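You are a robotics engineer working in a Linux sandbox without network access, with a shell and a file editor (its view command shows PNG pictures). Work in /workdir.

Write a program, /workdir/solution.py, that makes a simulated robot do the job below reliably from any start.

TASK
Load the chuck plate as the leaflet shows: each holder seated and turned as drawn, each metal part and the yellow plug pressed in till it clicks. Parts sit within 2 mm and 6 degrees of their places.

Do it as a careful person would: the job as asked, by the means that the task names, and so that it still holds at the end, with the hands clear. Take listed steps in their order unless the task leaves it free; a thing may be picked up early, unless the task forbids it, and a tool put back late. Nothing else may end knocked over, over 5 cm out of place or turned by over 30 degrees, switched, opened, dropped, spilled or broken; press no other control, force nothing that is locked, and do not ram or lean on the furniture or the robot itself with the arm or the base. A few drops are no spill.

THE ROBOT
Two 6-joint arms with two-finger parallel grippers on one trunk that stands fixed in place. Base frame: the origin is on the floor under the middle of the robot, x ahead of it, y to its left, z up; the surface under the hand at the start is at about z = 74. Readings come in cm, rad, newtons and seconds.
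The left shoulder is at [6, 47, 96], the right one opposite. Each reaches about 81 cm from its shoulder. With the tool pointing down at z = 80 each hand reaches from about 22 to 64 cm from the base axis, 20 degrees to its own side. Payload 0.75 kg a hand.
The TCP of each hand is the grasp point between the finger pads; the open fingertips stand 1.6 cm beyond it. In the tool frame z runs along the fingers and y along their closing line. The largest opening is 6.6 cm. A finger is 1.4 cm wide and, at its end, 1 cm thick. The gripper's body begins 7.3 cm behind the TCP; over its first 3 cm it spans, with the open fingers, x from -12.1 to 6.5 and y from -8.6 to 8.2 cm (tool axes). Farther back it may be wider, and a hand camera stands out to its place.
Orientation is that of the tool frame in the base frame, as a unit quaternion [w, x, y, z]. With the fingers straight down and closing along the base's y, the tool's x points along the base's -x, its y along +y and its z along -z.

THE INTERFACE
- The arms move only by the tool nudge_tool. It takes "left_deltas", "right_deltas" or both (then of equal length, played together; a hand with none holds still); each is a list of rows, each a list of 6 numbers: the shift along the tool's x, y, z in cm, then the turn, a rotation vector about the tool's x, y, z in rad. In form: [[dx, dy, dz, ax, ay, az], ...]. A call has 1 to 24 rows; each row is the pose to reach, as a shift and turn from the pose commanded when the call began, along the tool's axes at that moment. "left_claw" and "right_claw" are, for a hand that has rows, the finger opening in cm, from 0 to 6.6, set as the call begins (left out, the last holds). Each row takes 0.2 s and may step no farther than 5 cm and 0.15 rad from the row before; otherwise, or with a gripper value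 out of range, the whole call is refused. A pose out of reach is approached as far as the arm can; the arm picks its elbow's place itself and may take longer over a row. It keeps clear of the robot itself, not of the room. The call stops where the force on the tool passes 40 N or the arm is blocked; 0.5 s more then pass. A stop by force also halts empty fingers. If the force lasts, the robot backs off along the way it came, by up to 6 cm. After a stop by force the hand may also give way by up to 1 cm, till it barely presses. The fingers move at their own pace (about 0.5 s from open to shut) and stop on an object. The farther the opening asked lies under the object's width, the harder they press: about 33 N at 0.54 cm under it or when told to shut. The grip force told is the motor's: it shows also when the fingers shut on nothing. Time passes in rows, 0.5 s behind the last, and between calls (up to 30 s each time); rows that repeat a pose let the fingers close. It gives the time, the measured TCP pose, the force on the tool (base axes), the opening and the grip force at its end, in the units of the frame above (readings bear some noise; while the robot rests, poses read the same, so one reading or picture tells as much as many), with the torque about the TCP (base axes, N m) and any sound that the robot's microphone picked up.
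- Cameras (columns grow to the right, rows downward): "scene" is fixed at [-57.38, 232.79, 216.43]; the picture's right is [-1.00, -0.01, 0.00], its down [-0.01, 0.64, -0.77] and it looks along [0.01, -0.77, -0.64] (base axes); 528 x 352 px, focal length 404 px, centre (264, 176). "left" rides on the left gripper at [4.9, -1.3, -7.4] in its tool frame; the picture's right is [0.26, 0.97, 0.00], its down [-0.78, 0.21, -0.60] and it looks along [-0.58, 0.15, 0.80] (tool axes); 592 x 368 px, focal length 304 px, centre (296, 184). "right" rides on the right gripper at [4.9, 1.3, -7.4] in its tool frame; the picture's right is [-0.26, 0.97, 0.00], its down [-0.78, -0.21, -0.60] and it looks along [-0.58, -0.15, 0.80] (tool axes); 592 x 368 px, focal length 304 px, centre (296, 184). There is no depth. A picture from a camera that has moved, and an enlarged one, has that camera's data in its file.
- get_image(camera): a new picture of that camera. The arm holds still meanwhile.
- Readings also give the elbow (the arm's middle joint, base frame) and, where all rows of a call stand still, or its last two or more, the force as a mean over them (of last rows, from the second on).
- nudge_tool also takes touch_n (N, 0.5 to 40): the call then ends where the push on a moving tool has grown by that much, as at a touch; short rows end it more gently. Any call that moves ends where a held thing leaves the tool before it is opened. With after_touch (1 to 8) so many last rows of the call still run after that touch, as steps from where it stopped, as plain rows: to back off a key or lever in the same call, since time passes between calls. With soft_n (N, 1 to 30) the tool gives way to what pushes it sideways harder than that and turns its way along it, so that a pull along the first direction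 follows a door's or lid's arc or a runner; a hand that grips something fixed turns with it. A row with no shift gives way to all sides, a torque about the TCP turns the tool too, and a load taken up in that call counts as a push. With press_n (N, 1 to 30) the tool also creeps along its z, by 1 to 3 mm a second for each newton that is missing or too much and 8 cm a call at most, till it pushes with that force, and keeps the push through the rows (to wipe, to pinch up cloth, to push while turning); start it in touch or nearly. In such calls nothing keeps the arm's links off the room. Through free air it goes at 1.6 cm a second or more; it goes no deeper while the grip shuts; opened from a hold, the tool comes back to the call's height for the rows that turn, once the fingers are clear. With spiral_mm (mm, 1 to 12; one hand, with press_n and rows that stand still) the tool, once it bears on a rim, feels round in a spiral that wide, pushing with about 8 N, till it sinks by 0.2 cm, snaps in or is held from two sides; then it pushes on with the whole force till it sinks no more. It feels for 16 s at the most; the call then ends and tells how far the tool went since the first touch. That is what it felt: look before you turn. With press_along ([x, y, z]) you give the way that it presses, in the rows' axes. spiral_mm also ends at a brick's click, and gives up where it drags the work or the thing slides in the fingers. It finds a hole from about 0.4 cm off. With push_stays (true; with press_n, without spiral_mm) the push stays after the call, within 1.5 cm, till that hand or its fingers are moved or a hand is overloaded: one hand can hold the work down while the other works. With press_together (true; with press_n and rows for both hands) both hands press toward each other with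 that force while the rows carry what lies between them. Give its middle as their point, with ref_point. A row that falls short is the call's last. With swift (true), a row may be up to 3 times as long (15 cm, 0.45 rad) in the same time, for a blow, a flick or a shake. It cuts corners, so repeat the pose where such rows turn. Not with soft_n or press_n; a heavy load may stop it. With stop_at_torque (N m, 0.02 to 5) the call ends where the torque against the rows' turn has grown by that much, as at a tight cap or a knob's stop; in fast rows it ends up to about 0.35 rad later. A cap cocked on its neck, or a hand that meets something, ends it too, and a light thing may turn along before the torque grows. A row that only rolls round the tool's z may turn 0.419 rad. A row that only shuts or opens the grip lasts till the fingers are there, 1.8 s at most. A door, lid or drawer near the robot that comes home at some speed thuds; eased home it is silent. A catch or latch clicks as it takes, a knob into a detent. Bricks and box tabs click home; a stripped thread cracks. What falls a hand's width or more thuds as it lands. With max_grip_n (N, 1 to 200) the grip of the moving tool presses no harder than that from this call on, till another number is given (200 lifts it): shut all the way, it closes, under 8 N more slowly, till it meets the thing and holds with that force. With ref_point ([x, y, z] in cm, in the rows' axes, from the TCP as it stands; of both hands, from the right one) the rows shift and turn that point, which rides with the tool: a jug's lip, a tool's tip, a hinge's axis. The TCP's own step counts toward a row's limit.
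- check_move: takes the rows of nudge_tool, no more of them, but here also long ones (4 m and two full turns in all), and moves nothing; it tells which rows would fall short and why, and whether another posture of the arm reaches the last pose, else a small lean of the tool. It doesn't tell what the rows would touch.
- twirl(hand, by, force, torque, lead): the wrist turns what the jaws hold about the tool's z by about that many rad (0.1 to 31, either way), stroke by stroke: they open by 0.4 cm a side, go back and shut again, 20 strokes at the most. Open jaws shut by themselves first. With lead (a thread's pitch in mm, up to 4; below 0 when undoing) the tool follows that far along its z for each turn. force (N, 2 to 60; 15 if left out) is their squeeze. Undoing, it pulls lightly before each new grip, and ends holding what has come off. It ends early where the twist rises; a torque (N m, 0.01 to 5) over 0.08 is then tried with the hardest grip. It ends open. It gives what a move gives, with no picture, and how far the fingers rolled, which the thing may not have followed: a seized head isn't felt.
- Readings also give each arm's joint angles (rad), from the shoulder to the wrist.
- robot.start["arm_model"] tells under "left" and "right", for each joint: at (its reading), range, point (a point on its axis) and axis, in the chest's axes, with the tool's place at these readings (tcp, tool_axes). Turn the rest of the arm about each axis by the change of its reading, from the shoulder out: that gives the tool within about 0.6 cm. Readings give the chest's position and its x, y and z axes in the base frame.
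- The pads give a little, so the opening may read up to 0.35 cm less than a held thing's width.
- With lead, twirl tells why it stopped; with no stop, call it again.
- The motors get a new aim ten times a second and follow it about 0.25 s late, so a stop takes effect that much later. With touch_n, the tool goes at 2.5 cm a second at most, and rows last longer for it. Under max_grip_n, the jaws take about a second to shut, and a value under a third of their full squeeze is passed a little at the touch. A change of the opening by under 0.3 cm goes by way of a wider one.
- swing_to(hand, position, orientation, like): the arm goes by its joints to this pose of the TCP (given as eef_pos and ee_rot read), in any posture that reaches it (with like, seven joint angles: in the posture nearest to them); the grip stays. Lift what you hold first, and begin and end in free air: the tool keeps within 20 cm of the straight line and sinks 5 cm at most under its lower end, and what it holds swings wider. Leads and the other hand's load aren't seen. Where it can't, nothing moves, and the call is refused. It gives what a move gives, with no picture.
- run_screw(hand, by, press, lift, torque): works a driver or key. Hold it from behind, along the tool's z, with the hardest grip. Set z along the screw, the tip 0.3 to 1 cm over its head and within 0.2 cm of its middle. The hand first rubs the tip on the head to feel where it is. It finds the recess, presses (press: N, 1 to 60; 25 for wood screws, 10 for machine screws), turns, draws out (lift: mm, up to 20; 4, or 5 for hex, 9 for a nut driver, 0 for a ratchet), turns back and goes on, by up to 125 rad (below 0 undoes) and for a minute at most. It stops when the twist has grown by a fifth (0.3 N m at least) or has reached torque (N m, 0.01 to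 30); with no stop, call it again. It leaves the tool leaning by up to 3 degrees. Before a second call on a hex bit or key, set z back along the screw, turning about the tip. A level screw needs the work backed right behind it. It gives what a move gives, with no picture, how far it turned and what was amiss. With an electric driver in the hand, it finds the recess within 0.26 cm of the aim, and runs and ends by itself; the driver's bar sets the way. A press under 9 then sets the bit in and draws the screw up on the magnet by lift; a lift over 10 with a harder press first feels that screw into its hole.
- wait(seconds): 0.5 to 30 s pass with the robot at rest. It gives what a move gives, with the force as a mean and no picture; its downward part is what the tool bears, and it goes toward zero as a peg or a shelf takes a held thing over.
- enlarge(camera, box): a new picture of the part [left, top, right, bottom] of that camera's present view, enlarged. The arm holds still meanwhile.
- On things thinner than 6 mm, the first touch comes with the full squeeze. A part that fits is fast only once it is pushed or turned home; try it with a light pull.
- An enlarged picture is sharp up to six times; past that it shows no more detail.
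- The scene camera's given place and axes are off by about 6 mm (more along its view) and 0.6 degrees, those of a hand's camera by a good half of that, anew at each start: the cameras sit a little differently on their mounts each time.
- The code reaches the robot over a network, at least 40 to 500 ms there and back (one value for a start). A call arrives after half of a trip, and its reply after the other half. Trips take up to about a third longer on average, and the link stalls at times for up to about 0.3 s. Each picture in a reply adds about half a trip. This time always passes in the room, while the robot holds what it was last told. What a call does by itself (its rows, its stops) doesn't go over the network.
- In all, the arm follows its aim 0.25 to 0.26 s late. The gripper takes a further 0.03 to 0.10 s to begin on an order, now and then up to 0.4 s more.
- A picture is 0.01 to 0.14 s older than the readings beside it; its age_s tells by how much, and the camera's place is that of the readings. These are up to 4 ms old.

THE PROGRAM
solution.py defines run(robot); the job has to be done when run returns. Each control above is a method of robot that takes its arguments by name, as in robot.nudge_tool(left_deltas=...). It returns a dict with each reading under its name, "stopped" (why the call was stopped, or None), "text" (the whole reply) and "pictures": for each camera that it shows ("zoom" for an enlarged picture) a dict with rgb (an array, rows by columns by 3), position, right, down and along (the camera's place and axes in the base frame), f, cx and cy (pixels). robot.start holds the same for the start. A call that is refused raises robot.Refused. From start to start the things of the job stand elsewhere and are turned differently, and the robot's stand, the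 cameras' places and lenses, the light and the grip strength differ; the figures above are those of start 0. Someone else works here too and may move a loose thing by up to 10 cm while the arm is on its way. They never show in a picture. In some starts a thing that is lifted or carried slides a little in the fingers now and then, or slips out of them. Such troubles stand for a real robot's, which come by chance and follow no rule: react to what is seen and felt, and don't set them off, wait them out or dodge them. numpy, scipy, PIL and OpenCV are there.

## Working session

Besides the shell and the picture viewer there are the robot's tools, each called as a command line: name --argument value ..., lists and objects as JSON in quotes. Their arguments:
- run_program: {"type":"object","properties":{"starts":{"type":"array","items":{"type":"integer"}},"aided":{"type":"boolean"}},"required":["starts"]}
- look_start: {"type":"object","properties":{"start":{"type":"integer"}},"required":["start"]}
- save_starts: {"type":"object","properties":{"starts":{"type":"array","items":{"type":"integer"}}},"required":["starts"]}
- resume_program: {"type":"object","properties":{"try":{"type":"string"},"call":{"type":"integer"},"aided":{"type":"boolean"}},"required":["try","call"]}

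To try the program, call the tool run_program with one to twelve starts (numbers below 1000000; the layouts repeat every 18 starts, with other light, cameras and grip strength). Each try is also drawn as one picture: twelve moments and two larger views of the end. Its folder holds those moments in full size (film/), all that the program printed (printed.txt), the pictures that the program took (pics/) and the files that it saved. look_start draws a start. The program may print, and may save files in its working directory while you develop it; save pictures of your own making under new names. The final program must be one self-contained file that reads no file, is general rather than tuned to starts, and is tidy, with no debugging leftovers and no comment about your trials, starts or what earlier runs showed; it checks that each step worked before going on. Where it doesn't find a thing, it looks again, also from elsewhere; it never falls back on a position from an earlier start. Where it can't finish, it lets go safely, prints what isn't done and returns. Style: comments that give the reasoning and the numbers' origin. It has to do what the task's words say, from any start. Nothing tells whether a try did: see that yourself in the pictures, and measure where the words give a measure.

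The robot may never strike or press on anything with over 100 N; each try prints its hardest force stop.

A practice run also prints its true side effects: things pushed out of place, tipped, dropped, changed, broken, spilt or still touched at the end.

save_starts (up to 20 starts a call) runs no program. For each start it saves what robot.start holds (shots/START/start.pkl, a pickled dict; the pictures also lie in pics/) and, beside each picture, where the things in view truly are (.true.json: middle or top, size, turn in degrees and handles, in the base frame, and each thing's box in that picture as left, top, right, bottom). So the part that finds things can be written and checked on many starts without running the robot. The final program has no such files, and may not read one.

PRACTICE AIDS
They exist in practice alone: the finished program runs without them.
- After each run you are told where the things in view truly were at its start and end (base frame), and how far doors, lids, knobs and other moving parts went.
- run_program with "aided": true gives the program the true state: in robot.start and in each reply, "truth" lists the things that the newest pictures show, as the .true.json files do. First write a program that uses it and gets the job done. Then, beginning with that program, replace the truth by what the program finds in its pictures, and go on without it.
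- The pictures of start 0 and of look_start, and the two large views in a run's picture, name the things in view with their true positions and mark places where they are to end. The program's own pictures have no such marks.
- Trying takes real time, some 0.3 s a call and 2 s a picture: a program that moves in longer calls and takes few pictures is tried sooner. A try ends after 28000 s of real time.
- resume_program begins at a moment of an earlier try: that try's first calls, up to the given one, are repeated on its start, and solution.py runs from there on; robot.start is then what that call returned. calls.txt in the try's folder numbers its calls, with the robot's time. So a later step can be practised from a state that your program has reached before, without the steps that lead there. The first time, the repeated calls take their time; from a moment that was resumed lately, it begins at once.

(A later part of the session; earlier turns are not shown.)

```bash
cd /workdir; grep -v "reg \|refit \|  mv" runs/027_start1/trace.txt | cut -c1-150 | grep -n "PLAN\|CHECK\|TROUBLE\|END\|placed\|RESTS" ; cat tmp/p1_all.txt
```

```text
18:#40 CHECKPOINT cpu 100
19:#40 PLAN lder 4.3 [l5.0 10>10 b0.88>0.74 e1.17>1.58@1,4]
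35:#65 placed False [0.01 0.04 -0.08|-0.0 -0.4 0.1]
36:#69 RESTS [0.01 0.02 -0.05|-0.1 -0.3 0.2]
37:#69 CHECKPOINT cpu 105
38:#69 PLAN lder 6.9 [l5.0 29>30 b0.94>0.58 e0.89>2.09@1,14]
52:#92 placed False [0.01 0.11 0.04|0.9 0.6 0.5]
53:#96 RESTS [-0.04 0.00 -0.05|-0.7 1.5 0.0]
54:#96 CHECKPOINT cpu 109
55:#96 PLAN lder 7.2 [l5.0 30>30 b0.97>0.93 e0.95>1.10@1,-14]
72:#125 placed False [-0.03 0.04 0.05|-0.5 0.0 0.2]
73:#129 RESTS [-0.09 0.04 0.03|-0.5 0.5 -0.1]
74:#129 CHECKPOINT cpu 112
75:#129 PLAN lock 13.2 [r2.5 30>30 b0.90>0.95 e1.26>1.02@9,-2U; l4.9 10>10 b0.93>0.67 e0.93>1.60@1,14]
84:#148 placed False [-0.19 -0.09 0.00|-0.1 0.3 0.3]
85:#152 RESTS [-0.16 -0.05 -0.04|0.3 -0.5 0.2]
86:#152 CHECKPOINT cpu 120
87:#152 PLAN unch 10.3 [r4.9 10>10 b1.03>0.85 e1.07>1.50@1,-14]
98:#176 placed True [-0.03 0.02 -0.05|0.2 -0.0 -0.2]
99:#180 RESTS [-0.03 0.02 -0.20|-0.4 -0.2 -0.1]
100:#180 CHECKPOINT cpu 133
101:#180 PLAN comb 7.2 [r4.9 30>30 b0.90>1.09 e1.63>0.99@1,4]
119:#208 placed False [-0.41 -0.04 1.15|0.1 2.0 -0.9]
132:#224 placed False [-0.38 -0.01 1.20|0.3 0.6 0.3]
144:#239 placed False [-0.22 0.05 1.24|-0.2 0.6 -0.2]
172:#279 TROUBLE the right arm: stopped in row 5 (right hand): the force on the tool passed its limit at 40 N (the readings are from after the stop); the 
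179:#295 placed False [-0.10 -0.01 0.08|-0.1 0.1 0.0]
180:#299 RESTS [-0.03 0.02 0.03|0.2 0.0 0.3]
181:#299 PLAN comb 7.1 [r4.9 20>20 b0.81>1.12 e1.75>0.69@1,4]
202:#324 TROUBLE the right arm: stopped in row 3 (right hand): the force on the tool passed its limit at 40 N (the readings are from after the stop); the 
209:#341 placed False [-0.16 -0.18 0.04|-0.3 0.2 -0.0]
210:#345 RESTS [-0.14 -0.15 0.04|-0.4 -0.4 -0.2]
211:#345 PLAN comb 7.1 [r4.9 19>20 b0.86>1.12 e1.53>0.69@1,4]
229:#366 TROUBLE no clear way for the right arm
234:#379 TROUBLE the brass comb is not where it was
270:#464 PLAN lock 5.0 [l4.9 10>10 b0.93>0.67 e0.92>1.60@1,14]
285:#490 placed True [-0.01 -0.02 0.03|-0.1 -0.0 -0.1]
286:#494 RESTS [-0.00 -0.05 0.02|-0.3 0.2 0.0]
287:#494 CHECKPOINT cpu 367
288:#494 PLAN plug 5.2 [r2.2 9>10 b0.44>0.77 e2.18>0.74@1,-4]
303:#519 placed True [0.02 -0.09 -0.17|-1.1 0.1 -0.3]
304:#524 RESTS [0.03 -0.05 -0.10|-1.3 -0.4 -0.4]
305:#524 CHECKPOINT cpu 370
312:#535 END cpu 383
0 done 7 t68 
    lder 20.4 [l5.6 10>10 b0.54>0.60 e2.20>2.05@6,22L; l5.6 50>40 b0.54>0.67 e2.39>1.94@1,4]
    lder 11.2 [l5.6 50>40 b0.54>0.67 e2.39>1.94@1,4]
    lder 31.0 [l5.6 MK[-1.3  0.   2.1] 35>35 b0.98>0.56 e0.94>2.28@6,25L; l5.6 30>60 b0.78>0.72 e1.30>1.78@16,22U; l5.0 20>20 b0.73>0.96 e1.71>0.82@1,-14] R3/12s/room0.4
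    lder 13.3 [l5.6 30>60 b0.78>0.72 e1.30>1.78@16,22U; l5.0 20>20 b0.73>0.96 e1.71>0.82@1,-14]
    comb 12.4 [r2.5 40>40 b1.01>1.13 e1.51>0.59@1,4]
    lock 7.6 [l4.9 40>40 b0.96>0.54 e0.99>2.12@1,14]
    plug 8.3 [r2.2 1>0 b0.80>0.76 e0.63>0.91@1,-4]
2 done 7 t35 
    lder 10.0 [l5.0 40>40 b1.00>0.62 e0.78>2.04@1,14] R4/3s/room2.2
    comb 27.9 [r4.9 20>20 b1.11>0.87 e0.89>1.67@12,-23L; r4.9 30>60 b0.99>0.96 e0.93>1.63@1,4] R4/2s/room1.6
    comb 12.9 [r4.9 30>60 b0.99>0.96 e0.93>1.63@1,4] R4/3s/room1.5
    lock 7.5 [r2.5 40>40 b0.44>0.98 e2.47>0.87@1,14]
    plug 10.7 [r2.2 20>20 b0.52>0.64 e1.98>1.54@1,-4]
4 done 7 t55 
    comb 18.6 [r2.5 10>10 b1.06>0.76 e1.00>1.89@-6,-26U; l2.5 30>30 b1.07>0.65 e1.18>2.09@1,4] R4/3s/room2.2
    lock 12.1 [r2.5 30>30 b0.73>0.92 e1.69>1.15@9,-14U; l2.5 20>20 b0.92>0.58 e1.04>1.81@1,14]
    unch 16.3 [l2.5 40>40 b1.15>0.87 e0.82>1.67@1,-14] R4/1s/room2.6
    comb 9.4 [l2.5 20>20 b1.10>0.67 e0.95>1.99@1,4] R4/4s/room1.9
    lock 8.6 [l2.5 50>50 b0.87>0.47 e1.44>2.25@1,14]
    plug 11.4 [r2.2 20>20 b0.71>0.81 e1.33>0.68@1,-4]
5 done 7 t140 
    lder 7.1 [l5.6 30>30 b0.94>0.81 e1.03>1.50@1,4]
    lder 17.7 [r5.0 MK[0.  1.8 4.3] 25>43 b0.92>0.53 e1.09>2.25@1,-14U; r5.0 0>0 b0.65>0.65 e1.78>1.78@1,-14]
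    comb 21.6 [r4.9 MK[-0.3  0.   0.1] 35>35 b1.10>0.56 e1.01>2.27@-6,-23U; r2.5 0>0 b0.56>1.03 e2.26>0.89@1,4] R5/3s/room1.2
    lock 21.6 [r4.9 10>10 b0.48>0.83 e2.37>1.36@12,-14L; r4.9 30>60 b0.83>0.87 e1.32>1.44@18,-5U; r2.5 30>30 b0.92>0.92 e1.11>1.01@1,14]
    lock 14.7 [r4.9 30>60 b0.83>0.87 e1.32>1.44@18,-5U; r2.5 30>30 b0.92>0.92 e1.11>1.01@1,14]
    plug 7.5 [r2.2 1>0 b0.79>0.64 e0.70>1.46@1,-4]
6 done 7 t66 
    lder 54.5 [l1.6 MK[ 0.   0.  -1.6] 34>34 b1.02>0.53 e0.73>2.37@3,25L; l5.6 30>60 b0.79>0.74 e1.25>1.82@16,22U; l5.0 20>20 b0.79>0.93 e1.50>0.95@1,-14] R6/20s/room1.9
    lder 17.1 [l5.5 MK[-2.  -0.3  2.2] 1>1 b0.67>0.67 e1.78>1.79@6,22L; l5.6 50>40 b0.59>0.92 e2.21>1.06@1,-14]
    lder 7.8 [l5.6 50>40 b0.59>0.92 e2.21>1.06@1,-14]
    comb 17.0 [r2.5 0>0 b0.71>0.82 e1.93>1.68@-6,-23U; l4.9 30>30 b1.14>0.79 e0.88>1.77@1,4]
    lock 17.2 [r4.9 20>20 b0.83>0.94 e1.39>0.93@9,-14U; l2.5 50>50 b0.98>0.58 e0.97>2.03@1,14]
    comb 10.9 [r4.9 50>50 b0.85>1.17 e1.53>0.82@1,4]
    lock 9.7 [l2.5 50>50 b0.98>0.58 e0.97>2.03@1,14] R4/4s/room2.6
    plug 11.1 [r2.2 20>20 b0.73>0.79 e1.19>0.82@1,-4]
7 done 7 t44 
    lder 32.4 [l5.5 MK[1.9 2.  2.2] 33>33 b0.99>0.66 e0.89>1.87@3,25L; l5.0 30>60 b0.82>0.75 e1.16>1.84@16,22U; l5.0 40>40 b0.76>1.04 e1.70>0.53@1,-14] R3/4s/room2.0
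    lder 17.9 [l5.0 30>60 b0.82>0.75 e1.16>1.84@16,22U; l5.0 40>40 b0.76>1.04 e1.70>0.53@1,-14]
    lder 9.6 [l5.0 40>40 b0.76>1.04 e1.70>0.53@1,-14]
    unch 12.0 [r4.9 10>10 b1.07>0.78 e0.82>1.58@1,-14] R4/1s/room1.3
    lock 5.8 [r2.5 20>20 b0.89>0.97 e1.01>0.62@1,14] NOROUTE(loaded)
8 done 7 t36 
    lder 15.7 [r5.6 50>50 b1.01>0.78 e0.74>1.71@1,4] R3/3s/room2.2
    plug 10.9 [r2.2 10>10 b0.80>0.67 e0.75>1.34@1,-4]
9 done 6 t30 
    lder 8.6 [l5.0 40>40 b0.98>0.96 e1.00>1.03@1,-14]
    comb 19.0 [r4.9 39>50 b0.78>0.83 e1.75>2.01@18,-29U; r4.9 10>10 b0.92>1.08 e1.49>0.77@1,4]
    plug 8.1 [r2.2 0>0 b0.47>0.70 e2.08>1.21@1,-4]
10 done 7 t76 
    lder 10.9 [l5.6 24>20 b0.94>0.98 e0.91>0.67@1,4]
    comb 42.3 [r4.9 MK[-0.7  0.  -1. ] 37>36 b1.12>1.03 e1.03>0.97@15,-14L; r4.9 20>70 b1.01>0.87 e1.18>1.82@1,4]
    comb 20.4 [r4.9 20>70 b1.01>0.87 e1.18>1.82@1,4]
    plug 9.1 [r2.2 1>0 b0.47>0.63 e2.09>1.48@1,-4]
11 done 7 t55 
    lder 7.1 [r5.0 30>30 b0.97>0.59 e0.95>2.07@1,-14]
    lder 22.9 [r5.0 MK[0.  1.4 1.2] 7>7 b0.89>0.82 e1.09>1.35@18,-23L; r5.0 50>40 b0.80>0.83 e1.49>1.41@1,4]
    lder 13.7 [r5.0 50>40 b0.80>0.83 e1.49>1.41@1,4]
    comb 19.2 [r4.9 10>10 b1.08>0.95 e0.96>1.32@18,-26L; r4.9 40>50 b0.94>0.89 e1.35>1.74@1,4]
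    comb 8.1 [r4.9 40>50 b0.94>0.89 e1.35>1.74@1,4]
12 done 6 t17 
    lder 14.4 [l5.6 30>30 b0.94>0.97 e1.08>0.96@16,4U; r5.0 30>30 b0.94>0.74 e1.08>1.42@1,-14]
14 done 7 t42 
    lder 34.6 [l5.5 MK[1.9 2.  2.2] 46>45 b1.01>0.62 e0.76>2.11@3,25L; l5.0 30>60 b0.83>0.75 e1.12>1.82@16,22U; l5.0 10>10 b0.84>0.89 e1.27>1.06@1,4] R3/6s/room2.6
    lder 12.6 [l5.0 30>60 b0.83>0.75 e1.12>1.82@16,22U; l5.0 10>10 b0.84>0.89 e1.27>1.06@1,4]
    comb 32.4 [r4.9 MK[-0.6  0.  -0.5] 32>32 b1.12>1.04 e1.06>0.98@15,-8L; r4.9 30>60 b1.04>0.87 e1.01>1.84@1,4] R4/1s/room1.7
    comb 13.5 [r4.9 30>60 b1.04>0.87 e1.01>1.84@1,4]
15 done 7 t24 
    lder 13.8 [l5.6 40>40 b1.03>0.83 e0.68>1.02@1,14]
    lock 6.8 [r2.5 30>30 b0.50>1.00 e2.18>0.59@1,14] NOROUTE(loaded)
16 done 5 t58 
    lder 28.7 [r5.5 MK[-1.9 -1.7  2.2] 46>45 b1.01>0.83 e0.95>1.07@12,-17L; r5.6 30>60 b0.64>0.71 e2.07>1.95@1,4] R4/6s/room1.5
    lder 12.6 [r5.6 30>60 b0.64>0.71 e2.07>1.95@1,4]
    comb 33.6 [r4.9 MK[-0.7  0.  -1.4] 23>22 b1.12>1.01 e0.90>0.95@18,-17L; r4.9 20>70 b1.00>0.81 e1.10>1.99@1,4] R4/1s/room2.4
    comb 9.8 [r4.9 20>70 b1.00>0.81 e1.10>1.99@1,4]
17 done 7 t65 
    lder 20.4 [r5.5 MK[-2.   2.   2.2] 10>10 b0.93>0.64 e0.95>1.94@12,-26L; r5.0 40>50 b0.64>0.58 e2.02>2.17@1,-14]
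    comb 7.1 [r2.5 10>10 b0.98>1.01 e1.17>1.04@1,4]
    plug 8.2 [r2.2 1>0 b0.80>0.64 e0.56>1.44@1,-4]
```

```bash
cd /workdir; grep -v "reg \|refit " runs/027_start1/trace.txt | sed -n '/PLAN comb/,$p' | cut -c1-160 | head -130
```

```text
#180 PLAN comb 7.2 [r4.9 30>30 b0.90>1.09 e1.63>0.99@1,4]
#180 route right 4.95 2 5 burden [0.58 0.59]
#181    mv r 4 t440 q [0.28 1.42 1.34] off [0.01 -0.02 -0.06|-0.3 0.2 0.2] F [ 3.  1. -5.] b0.54 w 6.58 
#182    mv r 13 t444 q [0.4  1.57 1.02] off [-0.02 0.11 -0.05|-0.0 0.3 0.4] F [0. 0. 5.] b0.57 w 6.58 
#183    mv r 13 t447 q [0.49 1.7  0.73] off [-0.11 -0.05 -0.14|-0.1 0.1 0.3] F [-0. -0.  5.] b0.59 w 6.58 
#185    mv r 8 t449 q [0.58 1.68 0.67] off [0.08 -0.07 -0.01|0.0 0.0 -0.1] F [-9. -0.  4.] b0.61 w 6.58 
#187    mv r 7 t452 q [0.64 1.64 0.63] off [0.09 -0.03 0.02|0.3 0.1 0.1] F [-11.  -1.   5.] b0.63 w 6.58 
#187 tool err [0.00 -0.08 -0.01|-0.2 -0.2 -0.0]
#188    mv r 1 t453 q [0.64 1.65 0.62] off [0.05 0.01 0.05|0.2 -0.0 -0.4] F [14.  0. -3.] b0.63 w 4.88 [0. 0. 0.]
#189    mv r 16 t457 q [0.52 1.62 0.73] off [0.26 -0.02 0.16|-0.1 -0.3 -0.4] F [  4.  -1. -15.] b0.89 w 4.88 
#190 in hand True 4.88 [-0.00 0.03 0.01|0.1 0.6 0.2]
#190 route right 5.10 2 3 burden [0.89 1.08]
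#191    mv r 21 t462 q [0.64 0.92 1.13] off [-0.10 0.21 -0.08|0.3 -0.1 -0.1] F [-20.  -0.  -9.] b1.03 w 4.88 
#192    mv r 5 t464 q [0.76 0.92 1.  ] off [0.10 0.26 0.29|0.8 -0.6 -0.0] F [-8. -0. -2.] b1.08 w 4.88 
#194    mv r 6 t466 q [0.76 0.99 0.94] off [-0.15 -0.05 -0.24|0.2 -0.0 0.3] F [ 3. -0. -1.] b1.08 w 4.88 
#195 hover err [-0.11 -0.06 -0.25|0.2 0.1 0.3] True
#196    mv r 7 t468 q [0.77 0.99 0.94] off [-0.01 -0.14 0.17|0.0 0.0 0.2] F [-15.  -0.   1.] b1.08 w 4.88 [-0. -0. -4.]
#196 sink 4 [-0.01 -0.14 2.40|0.0 0.0 0.2]
#197    mv r 4 t469 q [0.78 1.   0.93] off [-0.32 -0.03 -0.53|-0.5 0.4 0.2] F [-6. -0. -2.] b1.08 w 4.88 [-0. -0. -4.]
#197 sink 4 [-0.34 -0.04 1.26|-0.5 0.4 0.2]
#198    mv r 9 t472 q [0.78 1.01 0.91] off [-0.21 0.06 0.48|0.2 0.7 -0.5] F [-1.  1.  8.] b1.08 w 4.88 [-0. -0. -4.]
#198 sink 4 [-0.22 0.07 1.15|0.2 0.7 -0.5]
#199    mv r 2 t473 q [0.78 1.01 0.9 ] off [-0.18 0.11 0.58|0.4 0.7 -0.6] F [ 6. -0. 11.] b1.08 w 4.88 [-0. -0. -8.]
#199 sink 8 [-0.20 0.12 1.14|0.4 0.8 -0.6]
#200    mv r 2 t474 q [0.78 1.02 0.89] off [-0.19 0.08 0.60|0.6 0.7 -0.9] F [15.  0. 13.] b1.08 w 4.88 [ -0.  -0. -12.]
#200 sink 12 [-0.20 0.10 1.14|0.6 0.7 -0.9]
#201    mv r 2 t475 q [0.78 1.01 0.91] off [-0.31 0.06 0.56|0.2 1.0 -0.8] F [-5.  2. 11.] b1.08 w 4.88 [ -0.  -0. -16.]
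#201 sink 16 [-0.33 0.06 1.11|0.3 1.0 -0.8]
#202    mv r 2 t476 q [0.78 1.01 0.91] off [-0.33 -0.02 0.56|-0.0 0.8 -0.7] F [ 1.  0. 15.] b1.08 w 4.85 [ -0.  -0. -20.]
#202 sink 20 [-0.35 -0.01 1.07|-0.0 0.9 -0.7]
#203    mv r 2 t477 q [0.78 1.01 0.91] off [-0.35 -0.12 0.36|-0.4 0.9 -0.6] F [ 1.  2. 20.] b1.08 w 4.90 [ -0.  -0. -24.]
#203 sink 24 [-0.37 -0.13 0.83|-0.4 0.9 -0.6]
#204    mv r 3 t478 q [0.78 1.03 0.9 ] off [-0.44 -0.41 -0.11|-0.7 1.3 -0.5] F [ 6.  1. 19.] b1.08 w 4.89 [ -0.  -0. -24.]
#204 sink 24 [-0.47 -0.42 0.12|-0.7 1.3 -0.6]
#205    mv r 3 t479 q [0.79 1.03 0.91] off [-0.48 -0.48 -0.19|-1.4 1.4 -0.4] F [-10.   2.  20.] b1.08 w 4.90 [ -0.  -0. -24.]
#205 sink 24 [-0.51 -0.51 -0.20|-1.4 1.5 -0.5]
#206    mv r 2 t480 q [0.8  1.02 0.92] off [-0.45 -0.45 -0.27|-1.4 1.9 -0.6] F [ 1. -0. 21.] b1.08 w 4.90 [ -0.  -0. -24.]
#206 sink 24 [-0.49 -0.48 -0.27|-1.4 1.9 -0.6]
#207    mv r 2 t481 q [0.8  1.02 0.92] off [-0.47 -0.47 -0.29|-1.6 1.7 -0.6] F [12.  1. 20.] b1.08 w 4.90 [ -0.  -0. -28.]
#207 sink 28 [-0.51 -0.51 -0.30|-1.6 1.7 -0.6]
#208 placed False [-0.41 -0.04 1.15|0.1 2.0 -0.9]
#209    mv r 7 t484 q [0.8  0.96 1.  ] off [-0.20 -0.13 -0.49|-0.6 0.2 -0.3] F [ -2.   0. -11.] b1.08 w 4.90 
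#210    mv r 4 t486 q [0.8  0.94 0.99] off [0.09 0.19 0.26|0.4 -0.3 0.1] F [ 7. -1. -7.] b1.09 w 4.90 
#211 hover err [0.05 0.59 0.48|5.2 0.7 0.9] True
#212    mv r 10 t489 q [0.84 0.84 1.1 ] off [0.08 0.00 0.16|-0.1 0.0 -0.0] F [-12.  -1.  -5.] b1.10 w 4.90 
#213 hover err [0.05 0.05 0.16|-0.0 0.0 0.0] True
#214    mv r 4 t491 q [0.84 0.87 1.09] off [-0.23 -0.16 -0.27|-0.4 0.3 0.4] F [-17.   1.  -4.] b1.09 w 4.90 [-0. -0. -4.]
#214 sink 4 [-0.24 -0.16 2.36|-0.4 0.3 0.4]
#215    mv r 7 t493 q [0.85 0.89 1.06] off [-0.33 -0.06 -0.44|-0.4 0.4 -0.0] F [-4.  1. -2.] b1.10 w 4.90 [-0. -0. -4.]
#215 sink 4 [-0.33 -0.05 1.31|-0.4 0.4 -0.1]
#216    mv r 8 t495 q [0.85 0.9  1.04] off [-0.27 0.01 0.46|0.2 0.7 -0.1] F [10. -0.  9.] b1.10 w 4.90 [-0. -0. -4.]
#216 sink 4 [-0.27 0.01 1.18|0.2 0.7 -0.1]
#217    mv r 2 t496 q [0.85 0.9  1.03] off [-0.21 0.10 0.57|0.6 0.5 -0.2] F [-2.  1. 10.] b1.10 w 4.90 [-0. -0. -8.]
#217 sink 8 [-0.20 0.10 1.16|0.6 0.5 -0.2]
#218    mv r 2 t497 q [0.85 0.9  1.03] off [-0.22 0.11 0.59|0.6 0.4 -0.3] F [ 8. -0. 12.] b1.10 w 4.90 [ -0.  -0. -12.]
#218 sink 12 [-0.21 0.11 1.16|0.6 0.4 -0.3]
#219    mv r 2 t498 q [0.85 0.9  1.03] off [-0.23 0.08 0.58|0.4 0.6 -0.6] F [ 4.  2. 12.] b1.10 w 4.90 [ -0.  -0. -16.]
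#219 sink 16 [-0.22 0.08 1.15|0.4 0.6 -0.6]
#220    mv r 2 t499 q [0.85 0.9  1.03] off [-0.26 0.05 0.57|0.3 0.7 -0.8] F [12.  0. 18.] b1.10 w 4.90 [ -0.  -0. -20.]
#220 sink 20 [-0.25 0.05 1.13|0.3 0.7 -0.8]
#221    mv r 2 t500 q [0.85 0.9  1.04] off [-0.31 -0.04 0.47|-0.0 0.8 -0.7] F [ 4.  2. 19.] b1.10 w 4.90 [ -0.  -0. -24.]
#221 sink 24 [-0.30 -0.04 1.01|-0.0 0.8 -0.7]
#222    mv r 2 t501 q [0.85 0.91 1.03] off [-0.37 -0.20 0.07|-0.6 -0.0 0.8] F [16.  2. 25.] b1.09 w 4.90 [ -0.  -0. -28.]
#222 sink 28 [-0.38 -0.20 0.46|-0.6 -0.0 0.8]
#223    mv r 4 t503 q [0.85 0.91 1.03] off [-0.41 -0.12 0.34|-0.2 0.2 1.0] F [20.  2. 28.] b1.09 w 4.90 [ -0.  -0. -28.]
#223 sink 28 [-0.43 -0.12 0.34|-0.2 0.2 1.0]
#224 placed False [-0.38 -0.01 1.20|0.3 0.6 0.3]
#225    mv r 8 t506 q [0.86 0.85 1.11] off [-0.01 -0.19 -0.61|-0.6 0.5 -0.2] F [22. -0. -9.] b1.10 w 4.90 
#226    mv r 3 t507 q [0.86 0.83 1.1 ] off [0.05 0.05 0.11|0.3 -0.2 0.0] F [10. -1. -7.] b1.10 w 4.90 
#227 hover err [0.04 0.12 0.13|2.7 -0.0 0.3] True
#228    mv r 10 t510 q [0.9  0.74 1.18] off [0.09 0.01 0.12|0.1 0.2 0.1] F [-26.   0.  -7.] b1.11 w 4.90 
#229 hover err [0.09 0.02 0.13|0.1 0.3 0.3] True
#230    mv r 7 t512 q [0.89 0.79 1.15] off [-0.21 -0.26 -0.50|-0.6 0.3 0.1] F [12.  0. -9.] b1.11 w 4.90 [-0. -0. -4.]
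#230 sink 4 [-0.21 -0.25 2.10|-0.6 0.3 0.1]
#231    mv r 9 t515 q [0.9  0.8  1.13] off [-0.30 -0.15 -0.31|-0.6 0.4 0.3] F [ 5. -0.  2.] b1.11 w 4.90 [-0. -0. -4.]
#231 sink 4 [-0.30 -0.13 1.18|-0.6 0.4 0.3]
#232    mv r 7 t516 q [0.9  0.81 1.12] off [-0.20 -0.05 0.59|-0.0 0.4 0.1] F [ 8. -1. 12.] b1.11 w 4.90 [-0. -0. -4.]
#232 sink 4 [-0.20 -0.05 1.17|-0.0 0.4 0.1]
#233    mv r 2 t518 q [0.89 0.83 1.1 ] off [-0.21 -0.07 0.59|0.5 0.3 -0.0] F [13. -1. 13.] b1.11 w 4.90 [-0. -0. -8.]
#233 sink 8 [-0.21 -0.07 1.17|0.5 0.3 -0.1]
#234    mv r 2 t518 q [0.89 0.82 1.1 ] off [-0.21 -0.06 0.59|0.2 0.1 -0.2] F [ 8. -1. 12.] b1.11 w 4.90 [ -0.  -0. -12.]
#234 sink 12 [-0.21 -0.06 1.17|0.2 0.1 -0.2]
#235    mv r 2 t520 q [0.9  0.82 1.11] off [-0.21 -0.06 0.59|0.1 0.2 -0.2] F [ 6. -0. 16.] b1.11 w 4.90 [ -0.  -0. -16.]
#235 sink 16 [-0.21 -0.06 1.16|0.1 0.2 -0.2]
#236    mv r 2 t520 q [0.9  0.82 1.11] off [-0.21 -0.06 0.60|0.1 0.2 -0.2] F [ 7.  1. 16.] b1.11 w 4.90 [ -0.  -0. -20.]
#236 sink 20 [-0.21 -0.06 1.16|0.1 0.2 -0.2]
#237    mv r 2 t522 q [0.9  0.82 1.11] off [-0.22 -0.07 0.59|-0.0 0.3 -0.2] F [-10.   2.  18.] b1.11 w 4.90 [ -0.  -0. -24.]
#237 sink 24 [-0.22 -0.07 1.14|0.0 0.3 -0.2]
#238    mv r 2 t523 q [0.9  0.81 1.12] off [-0.22 -0.06 0.59|-0.1 0.3 -0.2] F [-1.  1. 24.] b1.11 w 4.90 [ -0.  -0. -28.]
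#238 sink 28 [-0.21 -0.06 1.13|-0.1 0.4 -0.2]
#239 placed False [-0.22 0.05 1.24|-0.2 0.6 -0.2]
#240    mv r 8 t525 q [0.9  0.75 1.19] off [-0.06 -0.10 -0.21|-0.5 -0.1 -0.0] F [ -4.   0. -10.] b1.11 w 4.90 
#241    mv r 2 t526 q [0.9  0.75 1.19] off [-0.11 0.02 -0.08|-0.0 0.2 -0.3] F [-1. -0. -9.] b1.11 w 4.90 
#242 hover err [-0.12 0.08 -0.14|-0.0 1.0 -0.0] True
#243    mv r 2 t528 q [0.9  0.75 1.19] off [0.13 0.00 0.07|0.1 -0.2 0.0] F [ -8.   0. -12.] b1.11 w 4.90 
#244 hover err [0.10 0.00 0.05|-0.3 0.3 0.2] True
#245   TEXT stopped in row 11 (right hand): the force on the tool passed its limit at 40 N (the readings are from after the stop); the commanded pose is now the
#245    mv r 14 t530 q [0.9  0.78 1.16] off [-0.19 0.03 -0.27|-0.2 0.5 0.2] F [-4.  0. -2.] b1.11 w 4.90 [-0. -0. -4.]
#245 PRINT the right arm: stopped in row 11 (right hand): the force on the tool passed its limit at 40 N (the readings are from after the stop); the commanded p
#245 route right 1.21 1 1 burden [1.11 1.11]
#246    mv r 4 t532 q [0.89 0.66 1.26] off [0.13 0.19 1.00|0.5 -0.3 0.1] F [ -4.   0. -12.] b1.11 w 4.90 
#248    mv r 12 t535 q [0.9  0.77 1.16] off [-0.08 -0.04 -1.00|-0.3 0.3 -0.2] F [ 2. -0. -0.] b1.11 w 4.90 
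#249 hover err [-0.07 -0.05 -1.04|-0.4 0.3 -0.2] True
#250    mv r 5 t537 q [0.9  0.76 1.18] off [-0.23 -0.18 -0.75|-0.5 0.3 0.3] F [ -4.   0. -11.] b1.11 w 4.90 
#251 hover err [-0.25 -0.17 -0.72|-0.6 0.6 0.6] True
#252    mv r 4 t539 q [0.9  0.74 1.2 ] off [-0.07 -0.01 -0.00|-0.2 0.1 -0.0] F [-11.  -0. -10.] b1.11 w 4.90 
#253 hover err [-0.08 -0.00 -0.01|-0.3 0.4 0.0] True
#254    mv r 12 t542 q [0.9  0.78 1.15] off [-0.13 -0.10 -0.54|-0.3 0.3 -0.1] F [22.  0. -7.] b1.11 w 4.90 [-0. -0. -4.]
#254 sink 4 [-0.13 -0.09 1.93|-0.3 0.3 -0.1]
#255    mv r 9 t544 q [0.91 0.8  1.13] off [-0.15 0.04 -0.18|0.1 0.1 0.6] F [13. -0.  8.] b1.11 w 4.90 [-0. -0. -4.]
#255 sink 4 [-0.16 0.04 1.15|0.1 0.1 0.6]
#256    mv r 6 t546 q [0.9  0.81 1.11] off [-0.06 0.10 0.54|0.6 -0.3 0.4] F [10. -0. 13.] b1.11 w 4.90 [-0. -0. -4.]
#256 sink 4 [-0.07 0.09 1.10|0.6 -0.3 0.4]
#257    mv r 2 t547 q [0.9  0.81 1.11] off [-0.06 0.08 0.59|0.3 -0.2 0.2] F [-16.   1.   7.] b1.11 w 4.90 [-0. -0. -8.]
#257 sink 8 [-0.07 0.08 1.09|0.3 -0.2 0.2]
#258    mv r 2 t548 q [0.9  0.81 1.12] off [-0.06 0.09 0.58|0.2 -0.3 0.2] F [-1.  1. 13.] b1.11 w 4.90 [ -0.  -0. -12.]
#258 sink 12 [-0.07 0.09 1.08|0.2 -0.3 0.2]
#259    mv r 2 t549 q [0.9  0.81 1.11] off [-0.05 0.09 0.58|0.3 -0.2 0.2] F [-3. -0. 14.] b1.11 w 4.90 [ -0.  -0. -16.]
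#259 sink 16 [-0.06 0.09 1.07|0.3 -0.2 0.2]
#260    mv r 2 t550 q [0.9  0.81 1.11] off [-0.06 0.09 0.58|0.5 -0.2 0.2] F [ 4.  0. 17.] b1.11 w 4.90 [ -0.  -0. -20.]
#260 sink 20 [-0.07 0.09 1.06|0.5 -0.2 0.2]
#261    mv r 2 t551 q [0.91 0.8  1.12] off [-0.06 0.09 0.59|0.1 -0.2 0.1] F [-9.  0. 18.] b1.11 w 4.90 [ -0.  -0. -24.]
#261 sink 24 [-0.07 0.09 1.06|0.1 -0.2 0.1]
#262   TEXT stopped in row 2 (right hand): the force on the tool passed its limit at 40 N (the readings are from after the stop); the commanded pose is now the 
#262    mv r 2 t552 q [0.9  0.82 1.1 ] off [-0.05 0.05 0.61|0.5 -0.3 0.0] F [-10.  -1.  -2.] b1.11 w 4.90 [ -0.  -0. -28.]
#262 PRINT the right arm: stopped in row 2 (right hand): the force on the tool passed its limit at 40 N (the readings are from after the stop); the commanded po
#262 route right 14.32 5 112 burden [1.11 1.11]
#263    mv r 6 t557 q [0.89 0.66 1.11] off [0.11 0.07 0.62|0.4 -0.4 -0.0] F [-18.  -0. -10.] b1.14 w 4.90 
#264    mv r 14 t560 q [0.91 0.6  1.59] off [-0.02 -0.03 -1.29|-1.1 0.4 0.3] F [ 3. -1. -6.] b1.07 w 4.90 
#265   TEXT stopped in row 4 (right hand): the force on the tool passed its limit at 40 N (the readings are from after the stop); the commanded pose is now the 
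```

```bash
cd /workdir && ls && wc -l src/*.py dev/*.py && cat build.sh
```

```text
build.sh
dev
pics
runs
shots
solution.py
src
start0
tmp
tools.py
    83 src/a_geom.py
   345 src/b_shapes.py
   292 src/c_arm.py
   214 src/d_vision.py
   251 src/e_search.py
   396 src/f_cell.py
   219 src/g_plan.py
   357 src/h_job.py
   235 dev/b_shapes_param.py
    13 dev/d1.py
    21 dev/d2.py
    18 dev/d3.py
    27 dev/data.py
    16 dev/e1.py
    16 dev/e2.py
    22 dev/e3.py
     4 dev/ed.py
    17 dev/f1.py
    16 dev/fr.py
    58 dev/kin0.py
     9 dev/lay.py
    37 dev/lib0.py
    64 dev/log.py
    55 dev/m2.py
    30 dev/m3.py
    32 dev/m_static.py
    18 dev/m_static2.py
   133 dev/meas.py
    22 dev/o1.py
    23 dev/o2.py
    31 dev/o3.py
    22 dev/o4.py
    35 dev/p1.py
    24 dev/p2.py
    31 dev/p3.py
    37 dev/p4.py
     7 dev/prod.py
    15 dev/q1.py
     5 dev/q2.py
     9 dev/v0.py
     7 dev/v1.py
    13 dev/v2.py
    13 dev/v3.py
    29 dev/x1.py
    31 dev/x2.py
    19 dev/x3.py
    12 dev/x4.py
    36 dev/y0.py
    11 dev/y1.py
    19 dev/y2.py
    11 dev/y3.py
  3460 total
#!/bin/bash
# usage: build.sh [extra files appended]  -> solution.py
cat src/*.py "$@" > solution.py
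```

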